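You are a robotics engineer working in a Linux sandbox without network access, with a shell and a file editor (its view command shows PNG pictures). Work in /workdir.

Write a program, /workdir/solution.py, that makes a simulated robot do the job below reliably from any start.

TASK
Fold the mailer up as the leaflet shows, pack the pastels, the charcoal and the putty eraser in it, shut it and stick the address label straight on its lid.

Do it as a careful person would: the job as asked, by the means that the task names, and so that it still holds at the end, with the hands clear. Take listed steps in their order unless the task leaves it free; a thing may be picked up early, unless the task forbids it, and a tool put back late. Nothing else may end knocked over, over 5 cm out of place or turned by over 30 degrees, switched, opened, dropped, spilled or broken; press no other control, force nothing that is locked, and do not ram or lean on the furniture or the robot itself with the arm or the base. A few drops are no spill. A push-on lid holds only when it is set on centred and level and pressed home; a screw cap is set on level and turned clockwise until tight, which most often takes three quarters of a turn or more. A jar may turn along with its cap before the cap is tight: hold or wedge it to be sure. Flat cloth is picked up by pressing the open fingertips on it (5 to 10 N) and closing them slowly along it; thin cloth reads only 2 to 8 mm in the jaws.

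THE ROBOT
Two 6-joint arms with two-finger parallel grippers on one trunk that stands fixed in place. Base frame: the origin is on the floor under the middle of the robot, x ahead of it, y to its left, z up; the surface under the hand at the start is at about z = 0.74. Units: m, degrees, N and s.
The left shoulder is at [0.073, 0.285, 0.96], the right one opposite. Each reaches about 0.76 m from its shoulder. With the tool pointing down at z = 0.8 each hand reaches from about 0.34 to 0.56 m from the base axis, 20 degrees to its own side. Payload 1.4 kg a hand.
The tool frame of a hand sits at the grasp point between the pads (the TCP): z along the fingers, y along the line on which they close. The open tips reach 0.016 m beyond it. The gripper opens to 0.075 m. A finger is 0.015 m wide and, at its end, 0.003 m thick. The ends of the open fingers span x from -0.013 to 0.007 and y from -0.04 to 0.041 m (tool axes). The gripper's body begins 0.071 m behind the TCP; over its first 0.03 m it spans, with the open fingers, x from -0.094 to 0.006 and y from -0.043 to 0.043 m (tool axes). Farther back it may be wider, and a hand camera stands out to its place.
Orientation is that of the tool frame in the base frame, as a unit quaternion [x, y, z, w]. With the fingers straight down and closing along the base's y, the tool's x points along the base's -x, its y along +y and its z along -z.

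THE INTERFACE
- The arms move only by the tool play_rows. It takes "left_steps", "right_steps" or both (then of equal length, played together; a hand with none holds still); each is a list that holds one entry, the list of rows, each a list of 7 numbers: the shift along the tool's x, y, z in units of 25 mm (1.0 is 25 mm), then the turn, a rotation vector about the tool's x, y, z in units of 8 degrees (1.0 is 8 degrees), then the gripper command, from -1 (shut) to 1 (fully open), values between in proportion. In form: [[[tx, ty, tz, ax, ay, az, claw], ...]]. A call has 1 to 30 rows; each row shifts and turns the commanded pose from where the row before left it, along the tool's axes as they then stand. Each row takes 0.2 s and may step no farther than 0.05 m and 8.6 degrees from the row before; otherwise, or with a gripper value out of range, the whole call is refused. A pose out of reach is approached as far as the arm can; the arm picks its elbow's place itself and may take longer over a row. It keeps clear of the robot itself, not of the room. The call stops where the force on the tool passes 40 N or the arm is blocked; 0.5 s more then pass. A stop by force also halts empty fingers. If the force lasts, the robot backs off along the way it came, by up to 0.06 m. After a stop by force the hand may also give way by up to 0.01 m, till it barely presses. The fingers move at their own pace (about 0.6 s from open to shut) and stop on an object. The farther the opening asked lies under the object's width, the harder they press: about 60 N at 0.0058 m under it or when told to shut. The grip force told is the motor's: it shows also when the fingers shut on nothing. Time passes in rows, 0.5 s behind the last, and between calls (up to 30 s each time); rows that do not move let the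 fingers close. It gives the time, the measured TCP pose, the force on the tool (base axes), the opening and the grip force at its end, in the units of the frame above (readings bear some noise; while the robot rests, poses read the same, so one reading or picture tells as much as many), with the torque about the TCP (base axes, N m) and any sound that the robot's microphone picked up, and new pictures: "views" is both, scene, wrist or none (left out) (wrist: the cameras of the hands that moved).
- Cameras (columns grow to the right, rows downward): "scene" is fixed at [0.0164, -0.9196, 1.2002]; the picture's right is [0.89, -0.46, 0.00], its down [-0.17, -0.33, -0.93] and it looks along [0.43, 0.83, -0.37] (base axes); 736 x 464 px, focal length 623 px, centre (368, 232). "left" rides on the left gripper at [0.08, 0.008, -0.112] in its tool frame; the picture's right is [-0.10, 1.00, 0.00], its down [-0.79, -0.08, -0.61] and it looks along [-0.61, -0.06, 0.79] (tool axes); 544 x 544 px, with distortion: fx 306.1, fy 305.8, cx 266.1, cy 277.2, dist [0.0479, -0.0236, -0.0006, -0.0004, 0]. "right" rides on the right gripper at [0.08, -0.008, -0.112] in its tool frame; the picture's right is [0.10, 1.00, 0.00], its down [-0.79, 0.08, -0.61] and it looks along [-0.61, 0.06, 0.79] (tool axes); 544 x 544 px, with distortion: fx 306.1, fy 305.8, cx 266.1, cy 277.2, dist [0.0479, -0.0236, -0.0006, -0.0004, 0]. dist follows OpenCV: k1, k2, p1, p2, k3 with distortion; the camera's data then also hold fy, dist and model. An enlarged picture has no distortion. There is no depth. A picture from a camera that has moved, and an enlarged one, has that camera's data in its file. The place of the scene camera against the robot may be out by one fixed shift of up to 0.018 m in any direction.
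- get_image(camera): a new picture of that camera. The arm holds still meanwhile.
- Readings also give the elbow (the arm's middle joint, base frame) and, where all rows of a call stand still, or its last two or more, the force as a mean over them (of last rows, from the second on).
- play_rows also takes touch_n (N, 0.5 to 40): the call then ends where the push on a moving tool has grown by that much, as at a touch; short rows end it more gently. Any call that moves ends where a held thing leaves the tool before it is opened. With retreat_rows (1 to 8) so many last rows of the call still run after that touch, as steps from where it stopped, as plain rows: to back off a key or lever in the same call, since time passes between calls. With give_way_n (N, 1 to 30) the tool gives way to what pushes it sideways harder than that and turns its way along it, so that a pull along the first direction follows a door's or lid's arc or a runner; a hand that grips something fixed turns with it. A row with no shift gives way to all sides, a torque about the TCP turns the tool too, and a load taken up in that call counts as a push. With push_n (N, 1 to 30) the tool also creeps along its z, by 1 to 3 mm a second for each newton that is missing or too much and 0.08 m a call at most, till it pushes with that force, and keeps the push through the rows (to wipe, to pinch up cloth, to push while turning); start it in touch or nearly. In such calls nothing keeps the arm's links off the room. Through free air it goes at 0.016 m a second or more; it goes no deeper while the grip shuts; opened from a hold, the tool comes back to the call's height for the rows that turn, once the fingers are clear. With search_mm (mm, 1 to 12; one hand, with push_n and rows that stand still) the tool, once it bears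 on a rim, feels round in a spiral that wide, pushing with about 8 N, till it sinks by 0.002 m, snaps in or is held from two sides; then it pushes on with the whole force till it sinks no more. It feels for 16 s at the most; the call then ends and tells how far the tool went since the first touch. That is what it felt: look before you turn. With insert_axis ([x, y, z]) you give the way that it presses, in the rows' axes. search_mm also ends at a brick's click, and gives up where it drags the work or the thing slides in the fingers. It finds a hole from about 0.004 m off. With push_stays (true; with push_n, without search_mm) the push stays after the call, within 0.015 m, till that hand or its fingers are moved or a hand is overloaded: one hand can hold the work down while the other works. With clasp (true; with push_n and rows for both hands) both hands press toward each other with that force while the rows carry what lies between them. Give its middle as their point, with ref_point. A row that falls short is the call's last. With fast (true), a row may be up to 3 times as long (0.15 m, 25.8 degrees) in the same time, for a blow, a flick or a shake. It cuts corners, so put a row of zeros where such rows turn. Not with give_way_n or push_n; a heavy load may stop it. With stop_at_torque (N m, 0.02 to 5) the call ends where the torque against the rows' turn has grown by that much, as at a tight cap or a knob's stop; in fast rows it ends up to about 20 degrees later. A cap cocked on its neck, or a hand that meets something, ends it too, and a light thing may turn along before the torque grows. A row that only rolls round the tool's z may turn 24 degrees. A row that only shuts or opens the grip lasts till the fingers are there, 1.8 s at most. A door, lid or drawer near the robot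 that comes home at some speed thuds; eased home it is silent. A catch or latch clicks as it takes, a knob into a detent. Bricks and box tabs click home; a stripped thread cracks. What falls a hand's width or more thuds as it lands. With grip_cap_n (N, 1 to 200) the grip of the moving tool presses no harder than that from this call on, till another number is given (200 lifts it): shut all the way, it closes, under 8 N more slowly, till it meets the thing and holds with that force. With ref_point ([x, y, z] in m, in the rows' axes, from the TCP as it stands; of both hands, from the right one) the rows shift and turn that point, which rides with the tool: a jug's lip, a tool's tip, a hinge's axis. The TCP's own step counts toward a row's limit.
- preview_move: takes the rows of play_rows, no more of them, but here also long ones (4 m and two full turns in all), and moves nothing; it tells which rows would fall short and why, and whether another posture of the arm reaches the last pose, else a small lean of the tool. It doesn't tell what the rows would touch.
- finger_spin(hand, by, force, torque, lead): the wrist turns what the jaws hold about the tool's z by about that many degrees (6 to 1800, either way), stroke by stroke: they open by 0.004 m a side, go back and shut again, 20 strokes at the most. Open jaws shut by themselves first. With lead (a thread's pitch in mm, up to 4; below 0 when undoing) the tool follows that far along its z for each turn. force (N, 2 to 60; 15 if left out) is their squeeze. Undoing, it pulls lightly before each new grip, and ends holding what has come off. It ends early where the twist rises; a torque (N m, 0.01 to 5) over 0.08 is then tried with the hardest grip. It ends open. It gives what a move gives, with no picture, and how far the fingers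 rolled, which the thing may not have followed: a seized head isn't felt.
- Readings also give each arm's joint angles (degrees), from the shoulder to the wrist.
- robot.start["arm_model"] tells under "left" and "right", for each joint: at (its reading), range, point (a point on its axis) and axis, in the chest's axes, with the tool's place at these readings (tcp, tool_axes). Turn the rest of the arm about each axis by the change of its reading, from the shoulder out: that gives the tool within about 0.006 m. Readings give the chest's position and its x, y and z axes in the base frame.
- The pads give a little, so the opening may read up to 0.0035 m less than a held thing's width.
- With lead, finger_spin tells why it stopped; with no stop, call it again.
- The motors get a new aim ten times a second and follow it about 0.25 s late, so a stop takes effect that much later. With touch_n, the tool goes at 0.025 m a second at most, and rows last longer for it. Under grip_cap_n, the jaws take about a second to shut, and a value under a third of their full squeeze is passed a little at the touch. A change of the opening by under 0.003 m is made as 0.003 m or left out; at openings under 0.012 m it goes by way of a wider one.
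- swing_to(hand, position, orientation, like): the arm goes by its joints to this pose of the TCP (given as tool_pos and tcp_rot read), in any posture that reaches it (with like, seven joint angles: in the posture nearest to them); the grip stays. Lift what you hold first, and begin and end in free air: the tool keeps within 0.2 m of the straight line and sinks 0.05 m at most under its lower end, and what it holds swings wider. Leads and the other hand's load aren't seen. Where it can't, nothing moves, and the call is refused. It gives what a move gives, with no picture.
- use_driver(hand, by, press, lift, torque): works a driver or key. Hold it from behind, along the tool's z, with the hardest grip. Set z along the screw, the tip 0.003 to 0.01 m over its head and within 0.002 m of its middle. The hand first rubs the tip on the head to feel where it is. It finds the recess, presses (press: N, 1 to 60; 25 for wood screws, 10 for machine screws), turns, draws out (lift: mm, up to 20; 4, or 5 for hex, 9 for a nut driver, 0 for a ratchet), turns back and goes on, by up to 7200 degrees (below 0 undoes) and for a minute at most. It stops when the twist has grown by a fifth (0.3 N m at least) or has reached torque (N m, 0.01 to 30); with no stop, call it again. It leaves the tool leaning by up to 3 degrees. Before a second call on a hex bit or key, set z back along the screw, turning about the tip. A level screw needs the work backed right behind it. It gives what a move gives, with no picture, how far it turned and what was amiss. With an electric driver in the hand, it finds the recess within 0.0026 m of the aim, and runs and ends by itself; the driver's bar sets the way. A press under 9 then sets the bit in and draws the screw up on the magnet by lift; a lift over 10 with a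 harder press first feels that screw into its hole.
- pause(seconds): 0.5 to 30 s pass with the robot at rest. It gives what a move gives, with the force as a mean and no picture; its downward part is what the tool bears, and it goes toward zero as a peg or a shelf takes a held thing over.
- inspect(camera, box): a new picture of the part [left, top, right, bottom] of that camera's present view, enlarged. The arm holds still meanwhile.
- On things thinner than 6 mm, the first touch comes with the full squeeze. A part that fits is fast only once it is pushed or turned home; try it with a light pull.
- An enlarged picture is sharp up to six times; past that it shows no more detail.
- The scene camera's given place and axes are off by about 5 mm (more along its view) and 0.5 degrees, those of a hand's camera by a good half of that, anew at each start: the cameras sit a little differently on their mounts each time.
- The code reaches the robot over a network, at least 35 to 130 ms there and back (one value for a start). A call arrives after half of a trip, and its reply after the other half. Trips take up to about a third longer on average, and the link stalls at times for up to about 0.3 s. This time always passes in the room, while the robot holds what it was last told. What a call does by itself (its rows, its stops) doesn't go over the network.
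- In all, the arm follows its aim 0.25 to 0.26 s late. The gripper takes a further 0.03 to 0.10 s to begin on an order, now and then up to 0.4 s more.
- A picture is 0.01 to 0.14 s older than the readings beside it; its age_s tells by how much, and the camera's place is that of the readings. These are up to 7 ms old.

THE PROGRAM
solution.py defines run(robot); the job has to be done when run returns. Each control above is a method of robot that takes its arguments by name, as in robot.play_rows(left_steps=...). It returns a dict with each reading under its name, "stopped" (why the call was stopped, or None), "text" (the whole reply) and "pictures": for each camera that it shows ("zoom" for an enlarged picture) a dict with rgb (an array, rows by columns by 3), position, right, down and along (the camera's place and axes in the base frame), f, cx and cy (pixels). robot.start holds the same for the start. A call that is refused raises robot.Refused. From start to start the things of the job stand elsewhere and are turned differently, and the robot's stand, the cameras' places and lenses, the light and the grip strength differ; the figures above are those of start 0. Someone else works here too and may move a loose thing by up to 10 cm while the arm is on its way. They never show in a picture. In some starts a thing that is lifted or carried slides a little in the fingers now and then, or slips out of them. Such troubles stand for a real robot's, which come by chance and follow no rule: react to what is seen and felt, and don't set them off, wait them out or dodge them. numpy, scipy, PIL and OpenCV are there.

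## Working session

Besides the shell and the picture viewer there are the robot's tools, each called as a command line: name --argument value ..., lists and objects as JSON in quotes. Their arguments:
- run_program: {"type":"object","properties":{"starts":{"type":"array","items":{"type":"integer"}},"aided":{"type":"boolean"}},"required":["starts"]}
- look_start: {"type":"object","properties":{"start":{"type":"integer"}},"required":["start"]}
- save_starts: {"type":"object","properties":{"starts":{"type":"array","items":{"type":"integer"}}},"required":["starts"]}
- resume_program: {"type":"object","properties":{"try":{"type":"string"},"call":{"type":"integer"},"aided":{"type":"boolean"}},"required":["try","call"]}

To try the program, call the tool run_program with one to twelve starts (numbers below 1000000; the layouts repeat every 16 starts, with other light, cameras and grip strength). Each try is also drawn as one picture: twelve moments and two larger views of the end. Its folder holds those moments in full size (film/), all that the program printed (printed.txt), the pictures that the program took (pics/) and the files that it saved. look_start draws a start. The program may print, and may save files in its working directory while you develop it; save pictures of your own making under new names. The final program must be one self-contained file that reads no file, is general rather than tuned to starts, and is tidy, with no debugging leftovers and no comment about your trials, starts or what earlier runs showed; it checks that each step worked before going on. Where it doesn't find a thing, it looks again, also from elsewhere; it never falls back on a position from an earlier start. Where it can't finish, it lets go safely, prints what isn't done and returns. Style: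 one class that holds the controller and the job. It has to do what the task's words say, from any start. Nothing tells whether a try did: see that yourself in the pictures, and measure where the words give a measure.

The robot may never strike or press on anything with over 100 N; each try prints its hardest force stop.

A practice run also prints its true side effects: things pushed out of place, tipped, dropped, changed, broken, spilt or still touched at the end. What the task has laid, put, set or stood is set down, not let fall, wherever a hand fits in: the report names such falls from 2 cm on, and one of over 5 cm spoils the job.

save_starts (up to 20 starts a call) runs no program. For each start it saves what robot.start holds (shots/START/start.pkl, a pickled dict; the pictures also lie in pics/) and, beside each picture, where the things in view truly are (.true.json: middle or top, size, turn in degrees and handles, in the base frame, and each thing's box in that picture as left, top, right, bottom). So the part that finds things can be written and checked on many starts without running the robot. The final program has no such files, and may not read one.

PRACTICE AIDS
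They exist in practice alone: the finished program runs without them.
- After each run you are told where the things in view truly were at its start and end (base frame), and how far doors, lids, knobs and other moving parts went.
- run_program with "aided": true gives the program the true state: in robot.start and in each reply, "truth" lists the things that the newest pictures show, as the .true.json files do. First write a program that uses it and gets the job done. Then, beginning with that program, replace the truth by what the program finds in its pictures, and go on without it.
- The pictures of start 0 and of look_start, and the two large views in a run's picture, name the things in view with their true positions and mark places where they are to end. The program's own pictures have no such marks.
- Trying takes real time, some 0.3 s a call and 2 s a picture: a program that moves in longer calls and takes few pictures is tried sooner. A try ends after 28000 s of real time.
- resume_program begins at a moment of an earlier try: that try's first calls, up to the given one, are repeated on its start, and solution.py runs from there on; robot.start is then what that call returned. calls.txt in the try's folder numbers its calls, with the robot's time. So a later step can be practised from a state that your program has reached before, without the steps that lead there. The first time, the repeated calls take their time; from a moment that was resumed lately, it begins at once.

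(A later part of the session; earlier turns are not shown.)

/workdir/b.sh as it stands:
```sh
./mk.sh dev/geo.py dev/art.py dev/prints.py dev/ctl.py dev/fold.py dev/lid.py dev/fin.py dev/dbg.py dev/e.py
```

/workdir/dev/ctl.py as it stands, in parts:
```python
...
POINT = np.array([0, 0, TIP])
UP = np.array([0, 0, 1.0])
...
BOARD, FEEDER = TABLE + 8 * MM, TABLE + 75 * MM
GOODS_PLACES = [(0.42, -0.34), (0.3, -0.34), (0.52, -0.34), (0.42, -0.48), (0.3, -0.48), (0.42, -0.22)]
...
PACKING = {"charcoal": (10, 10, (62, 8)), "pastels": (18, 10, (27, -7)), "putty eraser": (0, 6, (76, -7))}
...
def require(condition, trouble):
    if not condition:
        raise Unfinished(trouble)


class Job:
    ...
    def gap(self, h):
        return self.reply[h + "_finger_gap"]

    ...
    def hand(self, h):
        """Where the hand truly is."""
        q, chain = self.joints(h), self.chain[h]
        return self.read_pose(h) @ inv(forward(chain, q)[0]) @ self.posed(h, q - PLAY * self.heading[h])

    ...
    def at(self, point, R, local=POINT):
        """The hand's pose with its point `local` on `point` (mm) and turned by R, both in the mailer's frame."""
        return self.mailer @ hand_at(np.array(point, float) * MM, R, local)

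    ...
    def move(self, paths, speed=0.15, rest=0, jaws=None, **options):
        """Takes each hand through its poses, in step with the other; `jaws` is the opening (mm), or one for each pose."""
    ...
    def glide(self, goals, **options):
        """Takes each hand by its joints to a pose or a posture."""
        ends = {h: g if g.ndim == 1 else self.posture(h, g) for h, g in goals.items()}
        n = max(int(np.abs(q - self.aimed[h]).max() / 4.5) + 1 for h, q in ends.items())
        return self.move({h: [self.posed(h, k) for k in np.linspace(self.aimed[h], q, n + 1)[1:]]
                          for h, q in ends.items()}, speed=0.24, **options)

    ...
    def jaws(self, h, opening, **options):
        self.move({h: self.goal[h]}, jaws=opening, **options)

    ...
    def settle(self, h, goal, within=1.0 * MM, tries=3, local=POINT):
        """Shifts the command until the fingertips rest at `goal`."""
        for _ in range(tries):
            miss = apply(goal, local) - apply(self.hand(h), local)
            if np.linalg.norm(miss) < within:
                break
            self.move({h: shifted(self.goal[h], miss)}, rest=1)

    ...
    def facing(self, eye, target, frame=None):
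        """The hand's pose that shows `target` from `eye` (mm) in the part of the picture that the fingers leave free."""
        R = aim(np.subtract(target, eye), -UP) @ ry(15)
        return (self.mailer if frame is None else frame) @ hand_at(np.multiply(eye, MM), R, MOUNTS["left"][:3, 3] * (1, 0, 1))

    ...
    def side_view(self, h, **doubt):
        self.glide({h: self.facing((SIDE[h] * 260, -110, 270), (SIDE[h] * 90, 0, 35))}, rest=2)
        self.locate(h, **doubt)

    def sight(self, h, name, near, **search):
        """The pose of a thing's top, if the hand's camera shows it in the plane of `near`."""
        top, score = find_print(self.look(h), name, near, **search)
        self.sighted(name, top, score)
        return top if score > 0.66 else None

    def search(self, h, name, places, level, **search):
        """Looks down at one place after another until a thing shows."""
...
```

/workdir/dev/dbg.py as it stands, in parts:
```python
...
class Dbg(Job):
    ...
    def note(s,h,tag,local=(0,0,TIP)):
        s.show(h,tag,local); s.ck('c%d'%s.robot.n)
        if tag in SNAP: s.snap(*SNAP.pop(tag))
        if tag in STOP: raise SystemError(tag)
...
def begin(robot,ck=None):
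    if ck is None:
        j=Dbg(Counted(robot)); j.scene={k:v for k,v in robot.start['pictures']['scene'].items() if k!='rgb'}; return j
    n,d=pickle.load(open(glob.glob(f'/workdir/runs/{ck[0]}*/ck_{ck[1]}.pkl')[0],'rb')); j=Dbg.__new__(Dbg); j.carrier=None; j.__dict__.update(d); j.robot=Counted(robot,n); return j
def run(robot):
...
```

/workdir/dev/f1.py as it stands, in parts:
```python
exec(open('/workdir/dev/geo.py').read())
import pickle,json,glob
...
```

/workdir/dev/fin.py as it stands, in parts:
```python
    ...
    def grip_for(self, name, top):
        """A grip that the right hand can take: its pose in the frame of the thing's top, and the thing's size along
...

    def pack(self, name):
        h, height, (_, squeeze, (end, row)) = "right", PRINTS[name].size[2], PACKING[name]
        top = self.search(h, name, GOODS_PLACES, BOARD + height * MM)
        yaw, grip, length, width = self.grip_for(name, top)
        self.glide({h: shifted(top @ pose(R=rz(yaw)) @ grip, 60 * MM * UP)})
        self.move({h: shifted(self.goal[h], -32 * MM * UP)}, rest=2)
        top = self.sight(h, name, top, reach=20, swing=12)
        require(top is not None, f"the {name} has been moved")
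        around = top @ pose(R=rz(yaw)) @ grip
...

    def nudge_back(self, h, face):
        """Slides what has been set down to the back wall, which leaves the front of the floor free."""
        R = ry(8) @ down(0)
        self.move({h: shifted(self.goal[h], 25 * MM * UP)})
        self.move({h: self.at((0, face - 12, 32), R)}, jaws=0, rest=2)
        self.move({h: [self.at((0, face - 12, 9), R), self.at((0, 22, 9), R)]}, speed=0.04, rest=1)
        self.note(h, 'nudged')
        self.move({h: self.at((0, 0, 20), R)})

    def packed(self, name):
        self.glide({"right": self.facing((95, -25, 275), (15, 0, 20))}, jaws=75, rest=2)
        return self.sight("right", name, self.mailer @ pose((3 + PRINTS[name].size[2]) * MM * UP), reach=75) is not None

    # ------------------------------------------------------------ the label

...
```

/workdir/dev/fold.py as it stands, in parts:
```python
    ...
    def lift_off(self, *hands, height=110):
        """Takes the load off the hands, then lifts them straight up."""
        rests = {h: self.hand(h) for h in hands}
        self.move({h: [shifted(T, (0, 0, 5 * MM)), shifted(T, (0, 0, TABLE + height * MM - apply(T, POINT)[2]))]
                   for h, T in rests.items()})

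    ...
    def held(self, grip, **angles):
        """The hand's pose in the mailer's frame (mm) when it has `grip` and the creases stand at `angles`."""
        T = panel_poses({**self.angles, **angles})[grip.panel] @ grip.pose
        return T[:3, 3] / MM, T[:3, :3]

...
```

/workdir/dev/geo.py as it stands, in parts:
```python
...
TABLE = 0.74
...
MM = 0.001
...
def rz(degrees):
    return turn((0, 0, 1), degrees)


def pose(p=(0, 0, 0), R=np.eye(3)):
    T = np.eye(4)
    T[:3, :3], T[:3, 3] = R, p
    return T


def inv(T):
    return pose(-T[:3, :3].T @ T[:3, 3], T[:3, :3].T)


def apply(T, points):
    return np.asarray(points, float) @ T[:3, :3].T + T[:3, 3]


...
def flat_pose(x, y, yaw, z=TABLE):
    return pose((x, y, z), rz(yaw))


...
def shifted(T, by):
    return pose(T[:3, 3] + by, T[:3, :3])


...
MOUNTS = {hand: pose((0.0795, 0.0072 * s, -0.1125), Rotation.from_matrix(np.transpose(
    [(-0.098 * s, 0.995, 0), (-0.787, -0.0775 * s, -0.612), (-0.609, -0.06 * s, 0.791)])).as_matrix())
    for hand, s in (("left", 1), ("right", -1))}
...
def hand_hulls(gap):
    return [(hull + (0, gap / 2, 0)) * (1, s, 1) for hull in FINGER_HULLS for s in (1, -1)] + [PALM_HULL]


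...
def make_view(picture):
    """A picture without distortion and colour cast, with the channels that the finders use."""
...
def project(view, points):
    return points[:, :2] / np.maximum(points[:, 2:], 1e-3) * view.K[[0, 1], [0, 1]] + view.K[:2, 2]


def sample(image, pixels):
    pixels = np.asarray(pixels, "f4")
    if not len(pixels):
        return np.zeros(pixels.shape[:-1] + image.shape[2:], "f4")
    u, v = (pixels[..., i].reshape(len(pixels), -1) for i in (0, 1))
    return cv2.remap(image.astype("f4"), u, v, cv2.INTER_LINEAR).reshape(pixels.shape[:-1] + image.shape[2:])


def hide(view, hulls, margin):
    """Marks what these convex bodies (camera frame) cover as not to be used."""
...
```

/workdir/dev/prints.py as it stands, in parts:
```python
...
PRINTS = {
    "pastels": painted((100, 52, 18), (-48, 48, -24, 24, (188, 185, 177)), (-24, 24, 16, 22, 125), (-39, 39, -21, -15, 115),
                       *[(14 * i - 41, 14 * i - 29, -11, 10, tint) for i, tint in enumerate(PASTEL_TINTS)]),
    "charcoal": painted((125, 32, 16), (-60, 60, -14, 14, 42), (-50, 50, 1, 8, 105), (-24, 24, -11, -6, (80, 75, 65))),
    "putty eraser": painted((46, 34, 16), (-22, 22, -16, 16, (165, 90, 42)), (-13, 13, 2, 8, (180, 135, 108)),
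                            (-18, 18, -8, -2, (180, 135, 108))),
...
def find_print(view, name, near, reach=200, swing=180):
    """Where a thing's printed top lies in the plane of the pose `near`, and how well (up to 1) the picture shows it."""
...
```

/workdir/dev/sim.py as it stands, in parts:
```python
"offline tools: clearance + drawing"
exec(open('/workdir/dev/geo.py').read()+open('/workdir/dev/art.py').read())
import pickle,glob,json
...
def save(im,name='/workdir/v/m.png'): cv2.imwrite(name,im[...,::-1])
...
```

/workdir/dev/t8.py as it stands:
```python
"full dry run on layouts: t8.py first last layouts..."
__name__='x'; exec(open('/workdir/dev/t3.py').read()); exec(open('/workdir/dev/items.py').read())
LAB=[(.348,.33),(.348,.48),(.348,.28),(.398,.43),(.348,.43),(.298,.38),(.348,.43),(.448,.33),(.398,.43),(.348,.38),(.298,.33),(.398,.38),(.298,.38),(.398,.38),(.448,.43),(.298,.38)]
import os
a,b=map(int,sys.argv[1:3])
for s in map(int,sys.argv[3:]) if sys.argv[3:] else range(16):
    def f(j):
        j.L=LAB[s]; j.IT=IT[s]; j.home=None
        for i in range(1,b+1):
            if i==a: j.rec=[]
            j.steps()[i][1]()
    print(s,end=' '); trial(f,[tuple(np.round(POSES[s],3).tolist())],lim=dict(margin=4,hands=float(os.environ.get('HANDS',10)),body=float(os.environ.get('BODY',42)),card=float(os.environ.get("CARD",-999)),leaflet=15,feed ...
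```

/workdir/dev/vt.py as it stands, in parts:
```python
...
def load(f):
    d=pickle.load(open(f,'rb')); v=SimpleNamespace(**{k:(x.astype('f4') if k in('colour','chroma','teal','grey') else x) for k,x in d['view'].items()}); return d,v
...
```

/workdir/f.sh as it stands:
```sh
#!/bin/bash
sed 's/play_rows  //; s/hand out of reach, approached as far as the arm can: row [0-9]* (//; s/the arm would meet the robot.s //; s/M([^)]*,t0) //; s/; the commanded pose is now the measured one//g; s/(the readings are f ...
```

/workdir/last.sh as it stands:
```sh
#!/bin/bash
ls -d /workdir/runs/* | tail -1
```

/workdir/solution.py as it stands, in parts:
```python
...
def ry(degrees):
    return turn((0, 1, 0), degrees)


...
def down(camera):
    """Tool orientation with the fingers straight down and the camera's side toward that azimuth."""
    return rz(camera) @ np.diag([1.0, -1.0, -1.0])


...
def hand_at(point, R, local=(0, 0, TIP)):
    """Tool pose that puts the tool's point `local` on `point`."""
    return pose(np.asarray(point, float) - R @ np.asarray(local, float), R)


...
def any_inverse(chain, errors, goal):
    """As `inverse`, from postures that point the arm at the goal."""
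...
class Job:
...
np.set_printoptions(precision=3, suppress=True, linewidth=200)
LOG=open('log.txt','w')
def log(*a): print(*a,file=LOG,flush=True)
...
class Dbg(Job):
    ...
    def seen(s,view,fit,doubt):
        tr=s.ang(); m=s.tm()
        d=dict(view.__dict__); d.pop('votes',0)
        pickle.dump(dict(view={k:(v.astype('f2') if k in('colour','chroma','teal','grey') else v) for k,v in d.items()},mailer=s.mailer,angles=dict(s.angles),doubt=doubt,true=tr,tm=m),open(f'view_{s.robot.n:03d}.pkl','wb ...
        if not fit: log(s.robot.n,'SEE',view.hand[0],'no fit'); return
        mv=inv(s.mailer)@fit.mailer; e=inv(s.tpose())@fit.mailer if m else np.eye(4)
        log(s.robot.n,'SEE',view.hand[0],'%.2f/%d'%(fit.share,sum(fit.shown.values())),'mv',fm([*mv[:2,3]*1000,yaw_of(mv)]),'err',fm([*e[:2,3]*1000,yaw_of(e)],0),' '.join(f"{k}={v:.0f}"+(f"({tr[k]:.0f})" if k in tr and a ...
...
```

```bash
cd /workdir; ls runs/075_start2/pics/*.png | tr '\n' ' ' | sed 's/runs.075_start2.pics.//g'; cat dev/prints.py; cat dev/mont.py
```

```text
414_right.png 416_right.png 418_right.png 422_right.png 428_right.png 430_right.png 432_right.png 437_right.png 455_right.png 457_right.png 464_right.png 466_right.png 468_right.png 470_right.png 472_right.png 474_right.png 476_right.png 480_right.png 

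# ---------------------------------------------------------------- the goods and the label in a picture

def painted(size, *patches):
    """A thing's size and its top's print at one pixel a millimetre; a patch is its x and y bounds and its colour."""
    xs, ys = (np.arange(*patches[0][i:i + 2]) + 0.5 for i in (0, 2))
    image = np.zeros((len(ys), len(xs), 3), "f4")
    for left, right, near, far, colour in patches:
        image[np.ix_((ys > near) & (ys < far), (xs > left) & (xs < right))] = colour
    return SimpleNamespace(size=np.array(size, float), corner=np.array(patches[0][0:3:2]),
                           image=np.log(cv2.GaussianBlur(image, (0, 0), 1.2) + 20))


PASTEL_TINTS = [(190, 182, 158), (190, 165, 48), (188, 125, 134), (185, 90, 37), (142, 37, 34), (72, 43, 32)]
PRINTS = {
    "pastels": painted((100, 52, 18), (-48, 48, -24, 24, (188, 185, 177)), (-24, 24, 16, 22, 125), (-39, 39, -21, -15, 115),
                       *[(14 * i - 41, 14 * i - 29, -11, 10, tint) for i, tint in enumerate(PASTEL_TINTS)]),
    "charcoal": painted((125, 32, 16), (-60, 60, -14, 14, 42), (-50, 50, 1, 8, 105), (-24, 24, -11, -6, (80, 75, 65))),
    "putty eraser": painted((46, 34, 16), (-22, 22, -16, 16, (165, 90, 42)), (-13, 13, 2, 8, (180, 135, 108)),
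                            (-18, 18, -8, -2, (180, 135, 108))),
    "label": painted((76, 114, 0), (-46, 46, -54, 62, 60), (-38, 38, -57, 57, 190), (-26, 26, -44, -22, 120),
                     (-31, 31, -11, -5, (175, 125, 125)), (-31, 29, 6, 35, 165), (-32, 14, 42, 49, 140)),
}


def find_print(view, name, near, reach=200, swing=180):
    """Where a thing's printed top lies in the plane of the pose `near`, and how well (up to 1) the picture shows it."""
    top, soft = PRINTS[name], np.dstack([np.log(cv2.GaussianBlur(view.colour, (0, 0), 0.9) + 20), view.valid])
    for cell, reach, turns in ((2, reach, np.arange(-swing, swing, 6)), (1, 5, np.arange(-5, 5.1, 0.5))):
        stencil = cv2.resize(top.image, None, fx=1 / cell, fy=1 / cell, interpolation=cv2.INTER_AREA)
        shape, found = stencil.shape[1::-1], []
        gx, gy = np.meshgrid(*(np.arange(-reach, reach + n * cell, cell) + cell / 2 + c for n, c in zip(shape, top.corner)))
        grid = np.stack([gx, gy, 0 * gx], -1).reshape(-1, 3) * MM
        for angle in turns:
            T = near @ pose(R=rz(angle))
            seen = sample(soft, project(view, apply(inv(view.T) @ T, grid)).reshape(*gx.shape, 2))
            score = cv2.matchTemplate(np.ascontiguousarray(seen[..., :3]), stencil, cv2.TM_CCOEFF_NORMED)
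            mean, square = (cv2.blur(im, shape, anchor=(0, 0))[:score.shape[0], :score.shape[1]] for im in (seen, seen ** 2))
            contrast = np.abs(square - mean ** 2)[..., :3].sum(2) / stencil.var((0, 1)).sum()
            score *= 2 * np.sqrt(contrast) / (1 + contrast)
            score = (score - 0.6 * np.ptp(mean[..., :3] - stencil.mean((0, 1)), axis=2)) * (mean[..., 3] > 0.8)
            _, best, _, at = cv2.minMaxLoc(score)
            found.append((best, T @ pose(np.r_[np.multiply(at, cell) - reach, 0] * MM)))
        best, near = max(found, key=lambda item: item[0])
    return near, best


def fit_label(view, hanging):
    """How the label has shifted and turned in its own plane from the pose `hanging` (at the pinch), if its rim shows."""
    p, n = outline(np.array([(-38, 10), (38, 10), (38, 94), (-38, 94)]) * MM, 3 * MM)
    p, n = (np.c_[k, np.zeros(len(k))][n[:, 1] > -0.5] for k in (p, n))
    T0, x, spread = inv(view.T) @ hanging, np.zeros(6), np.array([5 * MM, 5 * MM, 1.5 * MM, 0.04, 0.02, 0.12])
    for reach in (22, 14, 8, 4, 2):
        pixels, normals = edge_pixels(view, T0 @ twist(x), (p, np.cross((0, 0, 1), n), n))
        offset, strength = find_steps(view.chroma, pixels, normals, reach, 1)
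        goal = pixels + offset[:, None] * normals
        use = (strength > 5) & (sample(view.teal, goal + 3 * normals) > 0.2) & (sample(view.teal, goal - 3 * normals) < 0.15)
        if use.sum() < 25:
            return None
        x, _, r = solve(lambda x: ((project(view, apply(T0 @ twist(x), p[use])) - goal[use]) * normals[use]).sum(1),
                        x, np.zeros(6), spread, reach * 0.5)
    return flat_pose(x[0], x[1], np.degrees(x[5]), 0) if (np.abs(r) < 1.5).sum() > 25 else None
import sys
from PIL import Image, ImageDraw
def mont(fs,out,cols=3,w=None):
    ims=[Image.open(f).convert('RGB') for f in fs]
    if w: ims=[i.resize((w,int(i.size[1]*w/i.size[0])),Image.LANCZOS) for i in ims]
    cw=max(i.size[0] for i in ims); ch=max(i.size[1] for i in ims)
    W=Image.new('RGB',(cw*min(cols,len(ims)),ch*((len(ims)+cols-1)//cols)))
    for k,(f,i) in enumerate(zip(fs,ims)):
        ImageDraw.Draw(i).text((3,3),f.split('/')[-1],fill=(255,255,0))
        W.paste(i,((k%cols)*cw,(k//cols)*ch))
    W.save(out)
if __name__=='__main__':
    mont(sys.argv[3:],'/workdir/v/m.png',int(sys.argv[1]),int(sys.argv[2]))
```

```bash
cd /workdir; P=runs/075_start2/pics; python3 dev/mont.py 3 380 $P/{416,418,422,437,455,457}_right.png
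```

```text
(no output)
```

View /workdir/v/m.png

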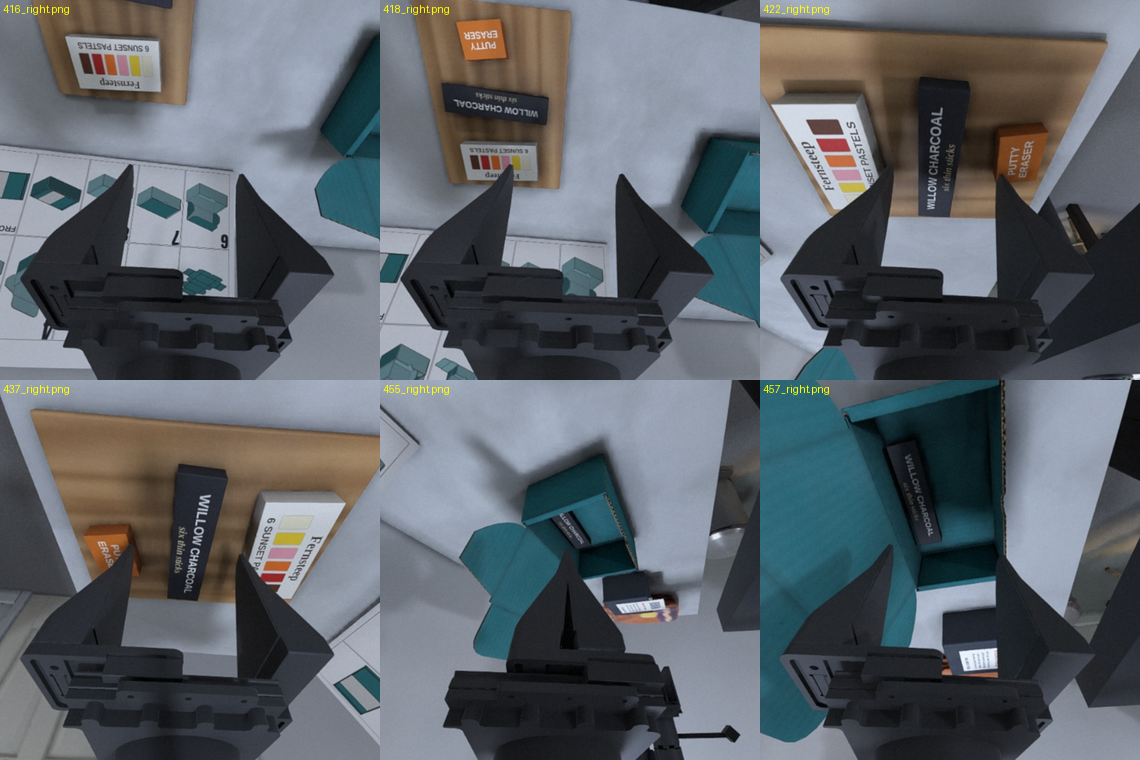

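```bash
cd /workdir; cat runs/075_start2/pics/422_right.json | head -c 700; echo; ls runs/075_start2/pics | grep 422; grep -n "def make_view" -A22 dev/geo.py; grep -h SIGHT runs/06[3-6]*/log.txt | head -20; for d in runs/066*; do ls $d/pics/*left.png | head -9 | tr '\n' ' ' | sed 's/runs.066_start[0-9]*.pics.//g'; echo; done
```

```text
{"position": [0.3113, -0.5265, 0.8999], "right": [-0.9971, -0.0754, -0.0031], "down": [-0.0549, 0.697, 0.7149], "along": [-0.0518, 0.7131, -0.6992], "f": 306.1, "cx": 266.1, "cy": 277.2, "fy": 305.8, "dist": [0.0479, -0.0236, -0.0006, -0.0004, 0], "model": "radial", "age_s": 0.038}
422_right.json
422_right.png
245:def make_view(picture):
246-    """A picture without distortion and colour cast, with the channels that the finders use."""
247-    K = np.array([[picture["f"], 0, picture["cx"]], [0, picture.get("fy", picture["f"]), picture["cy"]], [0, 0, 1.0]])
248-    rgb = np.array(picture["rgb"])
249-    valid = np.full(rgb.shape[:2], 255, "u1")
250-    if "dist" in picture:
251-        rgb, valid = (cv2.undistort(im, K, np.array(picture["dist"], float)) for im in (rgb, valid))
252-    valid = cv2.erode((valid > 250).astype("u1"), np.ones((5, 5), "u1"), borderValue=0)
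253-    soft = cv2.GaussianBlur(rgb.astype("f4"), (0, 0), 1.5).reshape(-1, 3)
254-    pale = soft[(np.ptp(soft, axis=1) < 0.3 * soft.max(1)) & (soft.max(1) > 25)]
255-    pale = pale[pale[:, 1] >= np.median(pale[:, 1])] if len(pale) > 100 else np.ones((1, 3))
256-    colour = (rgb / np.median(pale / pale[:, 1:2], 0)).astype("f4")
257-    chroma = colour[..., 1:].mean(2) - colour[..., 0]
258-    teal = cv2.GaussianBlur(chroma, (0, 0), 1) / (cv2.GaussianBlur(colour[..., 1], (0, 0), 1) + 12)
259-    axes = Rotation.from_matrix(np.column_stack([picture[k] for k in ("right", "down", "along")]))
260-    return SimpleNamespace(K=K, colour=colour, chroma=chroma, teal=teal, grey=colour.mean(2), valid=valid,
261-                           T=pose(picture["position"], axes.as_matrix()))
262-
263-
264-def project(view, points):
265-    return points[:, :2] / np.maximum(points[:, 2:], 1e-3) * view.K[[0, 1], [0, 1]] + view.K[:2, 2]
266-
267-
28 SIGHT label 0.55 570,424,-79 true 348,480,815,-90,0
30 SIGHT label 0.91 335,480,-90 true 348,480,815,-90,0
28 SIGHT label 0.61 541,323,-104 true 298,330,815,-90,0
30 SIGHT label 0.71 293,330,-91 true 298,330,815,-90,0
28 SIGHT label 0.90 362,274,-91 true 348,280,815,-90,0
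28 SIGHT label 0.66 453,321,-90 true 448,330,815,-90,0
000_left.png 005_left.png 007_left.png 010_left.png 012_left.png 016_left.png 036_left.png 038_left.png 059_left.png 
000_left.png 005_left.png 007_left.png 010_left.png 012_left.png 016_left.png 036_left.png 038_left.png 091_left.png 
000_left.png 005_left.png 007_left.png 010_left.png 012_left.png 016_left.png 036_left.png 114_left.png 124_left.png 
000_left.png 004_left.png 007_left.png 010_left.png 012_left.png 016_left.png 036_left.png 103_left.png 112_left.png 
```

```bash
cd /workdir; cat > dev/p5.py <<'E'
import json,sys,glob,time
from PIL import Image
exec(open('/workdir/dev/geo.py').read()); exec(open('/workdir/dev/art.py').read()); exec(open('/workdir/dev/prints.py').read())
def V(f):
    d=json.load(open(f[:-3]+'json')); d['rgb']=np.array(Image.open(f).convert('RGB')); v=make_view(d); h='left' if 'left' in f else 'right'
    hide(v,[apply(inv(MOUNTS[h]),k) for k in hand_hulls(.075)],6); return v
R='/workdir/runs/'
C=[(f'066_start{s}/pics/{n:03d}_left.png','label',p,.815,t) for s,n,p,t in((1,36,(.39,.38),(348,480)),(1,38,(.3,.36),(348,480)),(10,36,(.39,.38),(298,330)),(10,38,(.3,.36),(298,330)),(2,36,(.39,.38),(348,280)),(7,36,(.39,.38),(448,330)))]
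for n,p in((416,(.42,-.34)),(418,(.3,-.34)),(422,(.31,-.42)),(437,(.31,-.42))):
    C+=[(f'075_start2/pics/{n}_right.png',k,p,.764,t) for k,t in(('charcoal',(311,-418)),('pastels',(386,-415)),('putty eraser',(248,-431)))]
C+=[('075_start2/pics/457_right.png','charcoal',(.39,-.02),.759,(418,-19))]+[(f'075_start2/pics/{n}_right.png','charcoal',p,.764,(418,-19)) for n,p in((466,(.42,-.34)),(468,(.3,-.34)),(470,(.52,-.34)),(472,(.42,-.48)),(474,(.3,-.48)))]
if __name__=='__main__':
    tiles=[]; out=[]
    for f,name,p,z,t in C:
        v=V(R+f); T,s=find_print(v,name,flat_pose(*p,-90,z),swing=24 if name=='label' else 180); ok=np.linalg.norm(T[:2,3]*1000-t)<35
        out.append(f"{name[:2]}{f[-13:-10].strip('/_')}:{s:.2f}{'' if ok else 'x'}")
        if ok:
            gx,gy=np.meshgrid(np.arange(-70,70,.75),np.arange(70,-70,-.75)); im=sample(v.colour,project(v,apply(inv(v.T)@T,np.stack([gx,gy,0*gx],-1).reshape(-1,3)*MM)).reshape(*gx.shape,2))
            im=np.clip(im*1.2,0,255).astype('u1'); cv2.putText(im,'%.2f'%s,(2,12),0,.45,(255,255,0)); tiles.append(im)
    print(' '.join(out))
    tiles+=[tiles[0]*0]*(-len(tiles)%6); Image.fromarray(np.vstack([np.hstack(tiles[i:i+6]) for i in range(0,len(tiles),6)])).save('/workdir/v/m.png')
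E
time python3 dev/p5.py
```

```text
la03:0.51x la03:0.82 la03:0.59x la03:0.70 la03:0.89 la03:0.66 ch416:0.41x pa416:0.93 pu416:0.09x ch418:0.84 pa418:0.49x pu418:0.89 ch422:0.52 pa422:0.40x pu422:0.68 ch437:0.74 pa437:0.40x pu437:0.13x ch457:0.50 ch466:0.42x ch468:0.38x ch470:0.41x ch472:0.53x ch474:0.43x
real	0m16.600s
user	0m17.748s
sys	0m0.204s
```

View /workdir/v/m.png

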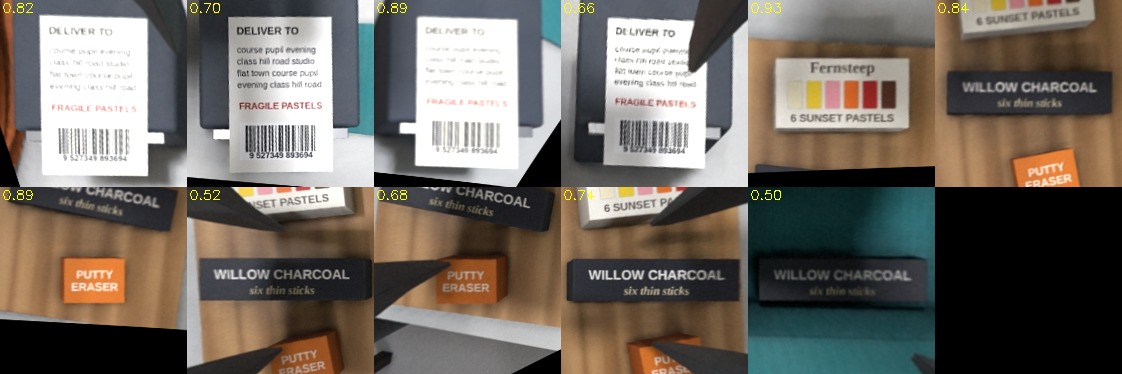

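```bash
cd /workdir; python3 - <<'E'
s=open('dev/prints.py').read()
s=s.replace('''np.dstack([np.log(cv2.GaussianBlur(view.colour, (0, 0), 0.9) + 20), view.valid])''','''np.dstack([cv2.GaussianBlur(view.colour, (0, 0), 0.9), view.valid])''')
s=s.replace('''            score = cv2.matchTemplate(''','''            seen = cv2.GaussianBlur(seen, (0, 0), 2.5 / cell, sigmaY=1.3 / cell)
            seen[..., :3] = np.log(seen[..., :3] + 12)
            score = cv2.matchTemplate(''')
s=s.replace("np.log(cv2.GaussianBlur(image, (0, 0), 1.2) + 20)","np.log(cv2.GaussianBlur(image, (0, 0), 2.8, sigmaY=1.8) + 12)")
s=s.replace("(-48, 48, -24, 24, (188","(-46, 46, -24, 24, (188").replace("(-60, 60, -14, 14, 42)","(-58, 58, -14, 14, 42)").replace("(-22, 22, -16, 16, (165","(-20, 20, -15, 15, (165")
open('dev/prints.py','w').write(s)
E
python3 dev/p5.py; cat > /tmp/a.py <<'E'
import pickle
exec(open('/workdir/solution.py').read().replace("open('log.txt','w')","open('/dev/null','w')"))
n,d=pickle.load(open('/workdir/runs/074_start2/ck_9.pkl','rb')); j=Job.__new__(Job); j.__dict__.update(d)
print(j.chain['right'].limits.tolist())
for p in((.308,-.424),(.307,-.425),(.3075,-.4245),(.24,-.43)):
  for lean in (8,0,-12):
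    print(p,lean,[np.round(np.r_[any_inverse(j.chain['right'],j.errors['right'],flat_pose(*p,-92+y,.764)@hand_at(np.array([10,0,-11.5])*MM,ry(lean)@down(0)))]).astype(int).tolist() for y in(0,180)])
E
python3 /tmp/a.py
```

```text
la03:0.51x la03:0.87 la03:0.60x la03:0.71 la03:0.91 la03:0.68 ch416:0.42x pa416:0.93 pu416:0.17x ch418:0.89 pa418:0.57x pu418:0.94 ch422:0.57x pa422:0.45 pu422:0.79 ch437:0.83 pa437:0.44x pu437:0.20x ch457:0.49x ch466:0.42x ch468:0.41x ch470:0.44x ch472:0.58x ch474:0.47x
[[-148.0, 173.0], [-88.0, 118.0], [2.0, 175.0], [-88.0, 88.0], [2.0, 178.0], [-118.0, 118.0]]
(0.308, -0.424) 8 [[-24, 21, 133, 30, 82, -113, 5], [-27, 20, 133, 23, 97, 64, 42]]
(0.308, -0.424) 0 [[-19, 19, 137, 25, 89, -108, 10], [-32, 24, 129, 27, 89, 59, 46]]
(0.308, -0.424) -12 [[-11, 20, 140, 18, 101, -100, 18], [-38, 31, 122, 35, 80, 53, 53]]
(0.307, -0.425) 8 [[-25, 21, 133, 30, 82, -114, 4], [-28, 20, 134, 23, 97, 63, 41]]
(0.307, -0.425) 0 [[-20, 19, 137, 24, 89, -108, 10], [-32, 24, 129, 27, 89, 59, 46]]
(0.307, -0.425) -12 [[-11, 20, 141, 18, 101, -100, 18], [-38, 31, 122, 35, 80, 53, 53]]
(0.3075, -0.4245) 8 [[-25, 21, 133, 30, 82, -113, 5], [-28, 20, 134, 23, 97, 64, 41]]
(0.3075, -0.4245) 0 [[-19, 19, 137, 25, 89, -108, 10], [-32, 24, 129, 27, 89, 59, 46]]
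(0.3075, -0.4245) -12 [[-11, 20, 140, 18, 101, -100, 18], [-38, 31, 122, 35, 80, 53, 53]]
(0.24, -0.43) 8 [[-34, 11, 146, 27, 83, 237, -119], [-37, 11, 147, 18, 96, 54, 28]]
(0.24, -0.43) 0 [[-28, 9, 151, 21, 89, -116, 2], [-42, 16, 142, 23, 90, 49, 33]]
(0.24, -0.43) -12 [[-17, 10, 156, 12, 101, -106, 12], [-48, 24, 133, 32, 82, 43, 42]]
```

```bash
cd /workdir; cat > /tmp/b.py <<'E'
__name__='x'
exec(open('/workdir/dev/p5.py').read())
src=open('/workdir/dev/prints.py').read()
src=src.replace("            score *= 2","            raw=score.copy()\n            score *= 2").replace("0] * MM)))\n        best, near =","0] * MM),(raw[at[::-1]],contrast[at[::-1]],*(mean[at[::-1]][:3]-stencil.mean((0,1))),mean[at[::-1]][3])))\n        best, near, info =").replace("return near, best","return near, best, info")
exec(src)
for f,name,p,z,t in C:
    v=V(R+f); T,s,info=find_print(v,name,flat_pose(*p,-90,z),swing=24 if name=='label' else 180); ok=np.linalg.norm(T[:2,3]*1000-t)<35
    if ok or s>.5: print(name[:2],f[-13:-10],'%.2f'%s,ok,np.round(info,2))
    if not ok and name=='charcoal' and f[-13:-10] in('422','457'):
        T,s,info=find_print(v,name,flat_pose(t[0]/1000,t[1]/1000,-90,z),reach=25); print('  near %.2f'%s,np.round(info,2))
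E
python3 /tmp/b.py
```

```text
la /03 0.51 False [0.54 0.67 0.14 0.16 0.17 0.83]
la /03 0.87 True [0.9  0.75 0.34 0.34 0.32 0.98]
la /03 0.60 False [0.64 0.55 0.18 0.19 0.19 0.81]
la /03 0.71 True [0.72 1.11 0.03 0.04 0.04 1.  ]
la /03 0.91 True [0.93 1.01 0.28 0.29 0.26 1.  ]
la /03 0.68 True [0.72 1.72 0.01 0.01 0.02 0.84]
pa 416 0.93 True [ 0.93  0.93 -0.09 -0.08 -0.08  1.  ]
ch 418 0.89 True [ 0.92  1.21 -0.07 -0.08 -0.03  1.  ]
pa 418 0.57 False [ 0.6   0.71 -0.16 -0.14 -0.18  1.  ]
pu 418 0.94 True [0.97 1.3  0.13 0.14 0.11 1.  ]
ch 422 0.57 False [0.58 1.12 0.62 0.62 0.62 0.95]
  near 0.54 [ 0.6   2.11 -0.13 -0.13 -0.09  1.  ]
pa 422 0.45 True [0.51 0.57 0.09 0.11 0.15 0.94]
pu 422 0.79 True [ 0.84  1.82 -0.32 -0.31 -0.32  0.84]
ch 437 0.83 True [ 0.91  1.88 -0.1  -0.1  -0.04  1.  ]
  near 0.48 [ 0.54  1.42 -0.42 -0.38 -0.34  1.  ]
ch 472 0.58 False [0.62 0.45 0.78 0.78 0.78 0.99]
```

```bash
cd /workdir; python3 - <<'E'
s=open('dev/prints.py').read()
s=s.replace("(-58, 58, -14, 14, 42), (-50, 50, 1, 8, 105), (-24, 24, -11, -6, (80, 75, 65))","(-57, 57, -12, 12, (36, 36, 40)), (-50, 50, 1, 8, 105), (-24, 24, -11, -6, (76, 72, 64))")
s=s.replace("(-46, 46, -54, 62, 60), (-38, 38, -57, 57, 190), (-26, 26, -44, -22, 120),\n                    ","(-44, 44, -52, 62, 50), (-44, 44, -52, -26, 120), (-38, 38, -57, 57, 190),\n                     (-26, 26, -44, -22, 110),")
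s=s.replace("            seen[..., :3] = np.log(seen[..., :3] + 12)\n","            seen[..., :3] = np.log(seen[..., :3] + 12) * seen[..., 3:] + stencil.mean((0, 1)) * (1 - seen[..., 3:])\n")
open('dev/prints.py','w').write(s)
E
python3 /tmp/b.py
```

```text
la /03 0.63 True [0.63 1.08 0.21 0.22 0.22 0.8 ]
la /03 0.82 True [0.89 0.52 0.35 0.35 0.33 0.98]
la /03 0.77 True [0.78 1.1  0.03 0.03 0.04 1.  ]
la /03 0.91 True [0.93 0.89 0.29 0.3  0.27 1.  ]
la /03 0.69 True [0.7  0.95 0.06 0.07 0.07 0.83]
pa 416 0.93 True [ 0.93  0.93 -0.09 -0.08 -0.08  1.  ]
ch 418 0.91 True [ 0.91  0.9   0.   -0.   -0.    1.  ]
pa 418 0.57 False [ 0.6   0.71 -0.16 -0.14 -0.18  1.  ]
pu 418 0.94 True [0.97 1.3  0.13 0.14 0.11 1.  ]
ch 422 0.65 False [0.67 0.82 0.63 0.63 0.6  0.97]
  near 0.59 [ 0.61  1.63 -0.08 -0.08 -0.08  1.  ]
pa 422 0.62 True [0.67 0.53 0.09 0.09 0.12 0.8 ]
pu 422 0.66 True [ 0.67  1.34 -0.22 -0.22 -0.23  0.83]
ch 437 0.88 True [ 0.91  1.48 -0.03 -0.02 -0.01  1.  ]
pa 437 0.59 True [0.64 0.47 0.08 0.1  0.1  0.8 ]
ch 457 0.57 False [0.62 1.15 0.72 0.71 0.64 1.  ]
  near 0.50 [ 0.53  1.03 -0.35 -0.32 -0.32  1.  ]
ch 466 0.50 False [0.52 0.99 0.67 0.67 0.64 0.86]
ch 468 0.50 False [0.52 1.14 0.6  0.61 0.58 0.98]
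ch 470 0.51 False [0.54 0.74 0.7  0.7  0.66 0.93]
ch 472 0.51 False [0.67 0.88 0.88 0.78 0.62 1.  ]
ch 474 0.59 False [0.64 1.47 0.42 0.42 0.37 0.94]
```

```bash
cd /workdir; python3 - <<'E'
s=open('dev/prints.py').read()
s=s.replace("""            score = (score - 0.6 * np.ptp(mean[..., :3] - stencil.mean((0, 1)), axis=2)) * (mean[..., 3] > 0.8)
""","""            tint = mean[..., :3] - stencil.mean((0, 1))
            score -= 0.6 * np.ptp(tint, axis=2) + 0.3 * np.maximum(np.abs(tint[..., 1]) - 0.25, 0) + (mean[..., 3] < 0.8)
""")
open('dev/prints.py','w').write(s)
s=open('dev/ctl.py').read()
s=s.replace('''    def sight(self, h, name, near, **search):''','''    def sight(self, h, name, near, least=0.68, **search):''').replace("score > 0.66 else None","score > least else None")
open('dev/ctl.py','w').write(s)
s=open('dev/fin.py').read()
a=s.index('    def pack(self, name):'); b=s.index('    def nudge_back(')
s=s[:a]+'''    def feel_down(self, h, level):
        """Lowers the fingertips until they, or what they hold, touch down at about this level, and takes the load off."""
        low = shifted(self.goal[h], (level - 6 * MM - apply(self.hand(h), POINT)[2]) * UP)
        self.move({h: shifted(low, 18 * MM * UP)}, speed=0.1)
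        self.move({h: low}, speed=0.04, rest=1)
        self.move({h: shifted(low, max(apply(self.hand(h), POINT)[2] - level + 6 * MM, 0) * UP)})

    def pick(self, name, top):
        """Takes a thing up by its sides, and tells how it is held."""
        h = "right"
        yaw, grip, length, width = self.grip_for(name, top)
        self.glide({h: shifted(top @ pose(R=rz(yaw)) @ grip, 60 * MM * UP)})
        self.move({h: shifted(self.goal[h], -32 * MM * UP)}, rest=2)
        top = self.sight(h, name, top, least=0.42, reach=20, swing=12)
        require(top is not None, f"the {name} isn't where it was seen")
        around = top @ pose(R=rz(yaw)) @ grip
        self.move({h: shifted(around, 22 * MM * UP)}, jaws=width + 23, rest=1)
        self.settle(h, self.goal[h], within=1.5 * MM, tries=2)
        self.feel_down(h, BOARD)
        self.move({h: shifted(self.goal[h], 3 * MM * UP)})
        self.jaws(h, 0, grip_cap_n=PACKING[name][1], rest=7)
        self.note(h, 'gripped')
        self.set_down = h, around
        self.move({h: shifted(around, (TABLE + 0.12 - around[2, 3]) * UP)}, speed=0.1)
        return yaw, grip, length, width

    def pack(self, name):
        h, height, (end, row) = "right", PRINTS[name].size[2], PACKING[name][2]
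        top = self.search(h, name, GOODS_PLACES + [self.mailer[:2, 3]], BOARD + height * MM)
        if (np.abs(inv(self.mailer) @ top)[:2, 3] < (0.095, 0.06)).all():
            return
        yaw, grip, length, width = self.pick(name, top)
        place = self.mailer @ pose(np.array([end - length / 2, row, 2 + height]) * MM)
        over = shifted(place @ grip, 98 * MM * UP)

        def check_hold():
            require(abs(self.gap(h) / MM - width) < 6, f"the {name} isn't in the fingers")

        check_hold()
        self.glide({h: shifted(over, self.mailer[:3, 0] * (0.28 - (end - length / 2) * MM))})
        check_hold()
        self.move({h: over}, rest=1)
        self.note(h, 'over')
        check_hold()
        self.set_down = h, place @ grip
        self.settle(h, over, within=1.5 * MM, tries=2)
        self.feel_down(h, TABLE + 9 * MM)
        self.note(h, 'set')
        self.jaws(h, width + 9, grip_cap_n=200, rest=2)
        self.set_down = None
        if name == "charcoal":
            self.nudge_back(h, row - width / 2)
        self.lift_off(h, height=130)
        self.side_view(h, lid=(-45, 15))
        self.glide({h: self.facing((95, -25, 275), (15, 0, 20))}, jaws=75, rest=2)
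        require(self.sight(h, name, place @ pose(R=rz(yaw)), least=0.4, reach=36, swing=15) is not None,
                f"the {name} isn't seen in the mailer")

'''+s[b:]
a=s.index('    def packed(self, name):'); b=s.index('    # ------------------------------------------------------------ the label')
s=s[:a]+s[b:]
open('dev/fin.py','w').write(s)
E
python3 dev/p5.py; ./b.sh; python3 dev/t8.py 8 11 2 12 2>&1 | tail -8 | cut -c1-150
```

```text
la03:0.63 la03:0.79 la03:0.33x la03:0.77 la03:0.90 la03:0.69 ch416:0.39x pa416:0.93 pu416:0.17x ch418:0.91 pa418:0.57x pu418:0.94 ch422:0.59 pa422:0.62 pu422:0.66 ch437:0.88 pa437:0.59 pu437:0.33x ch457:0.48 ch466:0.38x ch468:0.40x ch470:0.40x ch472:0.50x ch474:0.54x
built
   body 39 pick:1057<pack r
   body 29 pick:1058<pack r
   body 34 pick:1062<pack r
   body 28 feel_down:1049<pick<pack r
   body 25 feel_down:1050<pick<pack r
   body 25 feel_down:1051<pick<pack r
   body 25 pick:1065<pack r
   body 38 jaws:272<pick<pack r
```

resume_program --try "074_start2" --call 364 --aided true

```text
start 2: the program ran to its end; ended at 1028 s after 98 calls; force stops 0; side effects: none; picture: runs/076_start2/film.png
truly, at the start (base frame, m): mailer middle [0.336, -0.048, 0.741], turned -62.0 degrees; pastels middle [0.386, -0.415, 0.757], turned -84.0 degrees; mailer inside top [0.34, -0.046, 0.743], turned -62.0 degrees; charcoal middle [0.311, -0.418, 0.756], turned -90.0 degrees; putty eraser middle [0.248, -0.431, 0.756], turned -79.0 degrees; label middle [0.348, 0.28, 0.815], turned -90.0 degrees; mailer front wall middle [0.253, -0.093, 0.741], turned to 0.0 degrees (shut 90.0, open 0.0); mailer left front ear middle [0.197, 0.015, 0.741], turned to -0.0 degrees (shut 90.0, open 0.0); mailer left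 outer wall middle [0.273, 0.07, 0.741], turned to -0.0 degrees (shut 90.0, open 0.0); mailer left wall top middle [0.254, 0.104, 0.741], turned to 0.0 degrees (shut 90.0, open 0.0); mailer back wall middle [0.42, -0.003, 0.741], turned to -0.0 degrees (shut 90.0, open 0.0); mailer left back ear middle [0.361, 0.103, 0.741], turned to 0.0 degrees (shut 90.0, open 0.0); mailer left inner wall middle [0.236, 0.138, 0.741], turned to 0.0 degrees (shut 90.0, open 0.0); mailer right front ear middle [0.312, -0.199, 0.741], turned to -0.0 degrees (shut 90.0, open 0.0); mailer right outer wall middle [0.4, -0.166, 0.741], turned to -0.0 degrees (shut 90.0, open 0.0); picking board middle [0.321, -0.418, 0.744], turned -87.0 degrees
truly, at the end (base frame, m): mailer middle [0.382, -0.019, 0.741], turned -88.0 degrees; pastels middle [0.371, 0.003, 0.752], turned 92.0 degrees; mailer inside top [0.386, -0.019, 0.743], turned -88.0 degrees; charcoal middle [0.424, -0.022, 0.751], turned -88.0 degrees; putty eraser middle [0.248, -0.431, 0.756], turned -79.0 degrees; label middle [0.348, 0.28, 0.815], turned -90.0 degrees; mailer lid middle [0.463, -0.017, 0.866], turned to -20.9 degrees (shut 90.0, open 0.0); mailer tuck flap middle [0.495, -0.016, 0.949], turned to 0.0 degrees (shut 90.0, open 0.0); mailer right wall top middle [0.385, -0.114, 0.813], turned to 87.2 degrees (shut 90.0, open 0.0); mailer left wall top middle [0.379, 0.076, 0.813], turned to 88.8 degrees (shut 90.0, open 0.0); mailer right lid wing middle [0.466, -0.13, 0.866], turned to -1.1 degrees (shut 90.0, open 0.0); mailer left lid wing middle [0.46, 0.097, 0.866], turned to -1.3 degrees (shut 90.0, open 0.0); mailer front wall middle [0.323, -0.021, 0.777], turned to 89.1 degrees (shut 90.0, open 0.0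); mailer back wall middle [0.441, -0.017, 0.777], turned to 89.5 degrees (shut 90.0, open 0.0); mailer right inner wall middle [0.385, -0.111, 0.778], turned to 92.3 degrees (shut 90.0, open 0.0); mailer left inner wall middle [0.379, 0.072, 0.778], turned to 90.6 degrees (shut 90.0, open 0.0)
truly, parts that move: mailer front wall turns from 90 (shut) to 0 (open) degrees: 0 at the start, 0 to 89.9 on the way, 89.1 at the end; mailer left front ear turns from 90 (shut) to 0 (open) degrees: -0 at the start, -0 to -0 on the way, -0 at the end; mailer left outer wall turns from 90 (shut) to 0 (open) degrees: -0 at the start, -0 to 89.6 on the way, 89.6 at the end; mailer left wall top turns from 90 (shut) to 0 (open) degrees: 0 at the start, 0 to 88.8 on the way, 88.8 at the end; mailer back wall turns from 90 (shut) to 0 (open) degrees: -0 at the start, -0 to 89.5 on the way, 89.5 at the end; mailer left back ear turns from 90 (shut) to 0 (open) degrees: 0 at the start, 0 to 0 on the way, 0 at the end; mailer left inner wall turns from 90 (shut) to 0 (open) degrees: 0 at the start, 0 to 90.6 on the way, 90.6 at the end; mailer right front ear turns from 90 (shut) to 0 (open) degrees: -0 at the start, -0 to 89.8 on the way, 89.8 at the end
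Trouble: the pastels isn't seen in the mailer
Trouble: the pastels can't be found
Trouble: the pastels can't be found
```

```bash
cd /workdir; cat $(./last.sh)/log.txt | ./f.sh 170
```

```text
===== 9 pack the charcoal call 364 t 866.7 01:21:24
366 SIGHT charcoal 0.38 388,-162,180 true 311,-418,756,-90,0
368 SIGHT charcoal 0.91 308,-424,-92 true 311,-418,756,-90,0
372 SIGHT charcoal 0.60 311,-423,-92 true 311,-418,756,-90,0
379 gripped r p 407.9,-77.8,9.2 d -2,1,0 F 1,0,0 g32 
382 over r p 9.9,8.9,101.8 d -0,-1,3 F 3,-4,-0 g32 
387 set r p 10.4,7.5,4.5 d -2,1,2 F 1,-2,2 g32 
391 nudged r p -1.0,18.9,8.7 d 1,3,0 F 3,-5,1 g0 
395 SEE r 0.77/286 mv -2.6,3.4,-0.5 err 4,7,-1 lid=-21
397 SIGHT charcoal 0.52 425,-28,-89 true 418,-22,751,-88,0
===== 10 pack the pastels call 397 t 917.7 01:22:05
399 SIGHT pastels 0.93 385,-422,-86 true 386,-415,757,-84,0
403 SIGHT pastels 0.90 386,-427,-86 true 386,-415,757,-84,0
410 gripped r p 387.3,-5.3,9.1 d -2,-0,-0 F -1,-4,1 g52 
414 over r p -6.8,-5.0,102.7 d 2,-2,2 F 5,-5,-1 g52 
419 set r p -2.5,-9.3,8.1 d -2,2,5 F -1,-0,-2 g52 
423 SEE r 0.80/279 mv 2.9,-2.8,0.7 err 7,6,-1 lid=-22
425 SIGHT pastels 0.18 381,-6,91 true 371,3,752,92,0
425 TROUBLE the pastels isn't seen in the mailer ['pack:1668', 'require:684']
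431 SEE r 0.84/287 mv 0.1,-0.3,0.0 err 7,6,-1 lid=-22
433 SIGHT pastels 0.48 412,-368,-85 true 371,3,752,92,0
435 SIGHT pastels 0.57 418,-388,-172 true 371,3,752,92,0
437 SIGHT pastels 0.49 423,-395,-92 true 371,3,752,92,0
439 SIGHT pastels 0.40 410,-375,-86 true 371,3,752,92,0
441 SIGHT pastels 0.41 229,-484,46 true 371,3,752,92,0
443 SIGHT pastels 0.49 422,-423,-173 true 371,3,752,92,0
445 SIGHT pastels 0.49 378,-7,90 true 371,3,752,92,0
445 TROUBLE the pastels can't be found ['pack:1641', 'search:909']
448 SEE r 0.77/289 mv 0.6,0.6,-0.1 err 8,6,-1 lid=-22
450 SIGHT pastels 0.48 412,-367,-84 true 371,3,752,92,0
452 SIGHT pastels 0.55 416,-385,-171 true 371,3,752,92,0
454 SIGHT pastels 0.52 419,-396,-89 true 371,3,752,92,0
456 SIGHT pastels 0.40 411,-375,-87 true 371,3,752,92,0
458 SIGHT pastels 0.40 229,-483,44 true 371,3,752,92,0
460 SIGHT pastels 0.48 352,-334,3 true 371,3,752,92,0
462 SIGHT pastels 0.50 379,-6,90 true 371,3,752,92,0
462 TROUBLE the pastels can't be found ['pack:1641', 'search:909']
EXC SystemError('troubles') ['exp:1949', 'run:1829', 'attempt:1796', 'tried:1791', 'troubled:1869']
```

```bash
cd /workdir; F=($(ls runs/076_start2/pics/*.png)); python3 dev/mont.py 3 380 ${F[7]} ${F[8]} ${F[16]}
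```

```text
(no output)
```

View /workdir/v/m.png

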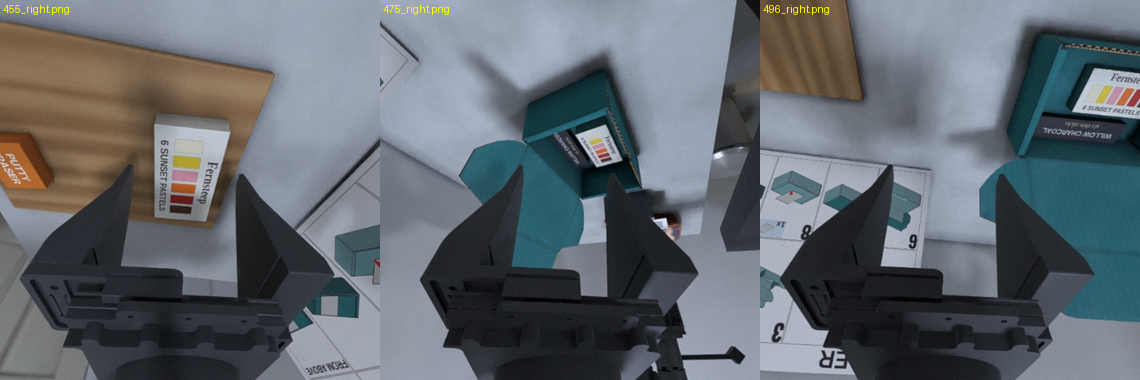

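```bash
cd /workdir; F=($(ls runs/076_start2/pics/*.png)); echo ${F[9]} ${F[17]}; head -6 /tmp/b.py | sed '$d' > /tmp/c.py; cat >> /tmp/c.py <<E
for f in ('${F[9]}','${F[17]}'):
  for z in (.76,.75,.77):
    v=V('/workdir/'+f); T,s,info=find_print(v,'pastels',flat_pose(.375,0,90,z),reach=36,swing=15); print(s,np.round(info,2))
E
python3 /tmp/c.py; python3 dev/mont.py 2 400 ${F[9]} ${F[17]}
```

```text
runs/076_start2/pics/478_right.png runs/076_start2/pics/498_right.png
0.20240160822868347 [ 0.31  1.16 -0.55 -0.5  -0.49  1.  ]
0.2161610871553421 [ 0.32  1.16 -0.54 -0.51 -0.5   1.  ]
0.16131438314914703 [ 0.28  1.22 -0.54 -0.48 -0.47  1.  ]
0.5359457731246948 [ 0.61  0.52 -0.11 -0.08 -0.04  1.  ]
0.5495906472206116 [ 0.62  0.54 -0.11 -0.08 -0.04  1.  ]
0.48625168204307556 [ 0.57  0.51 -0.11 -0.07 -0.03  1.  ]
```

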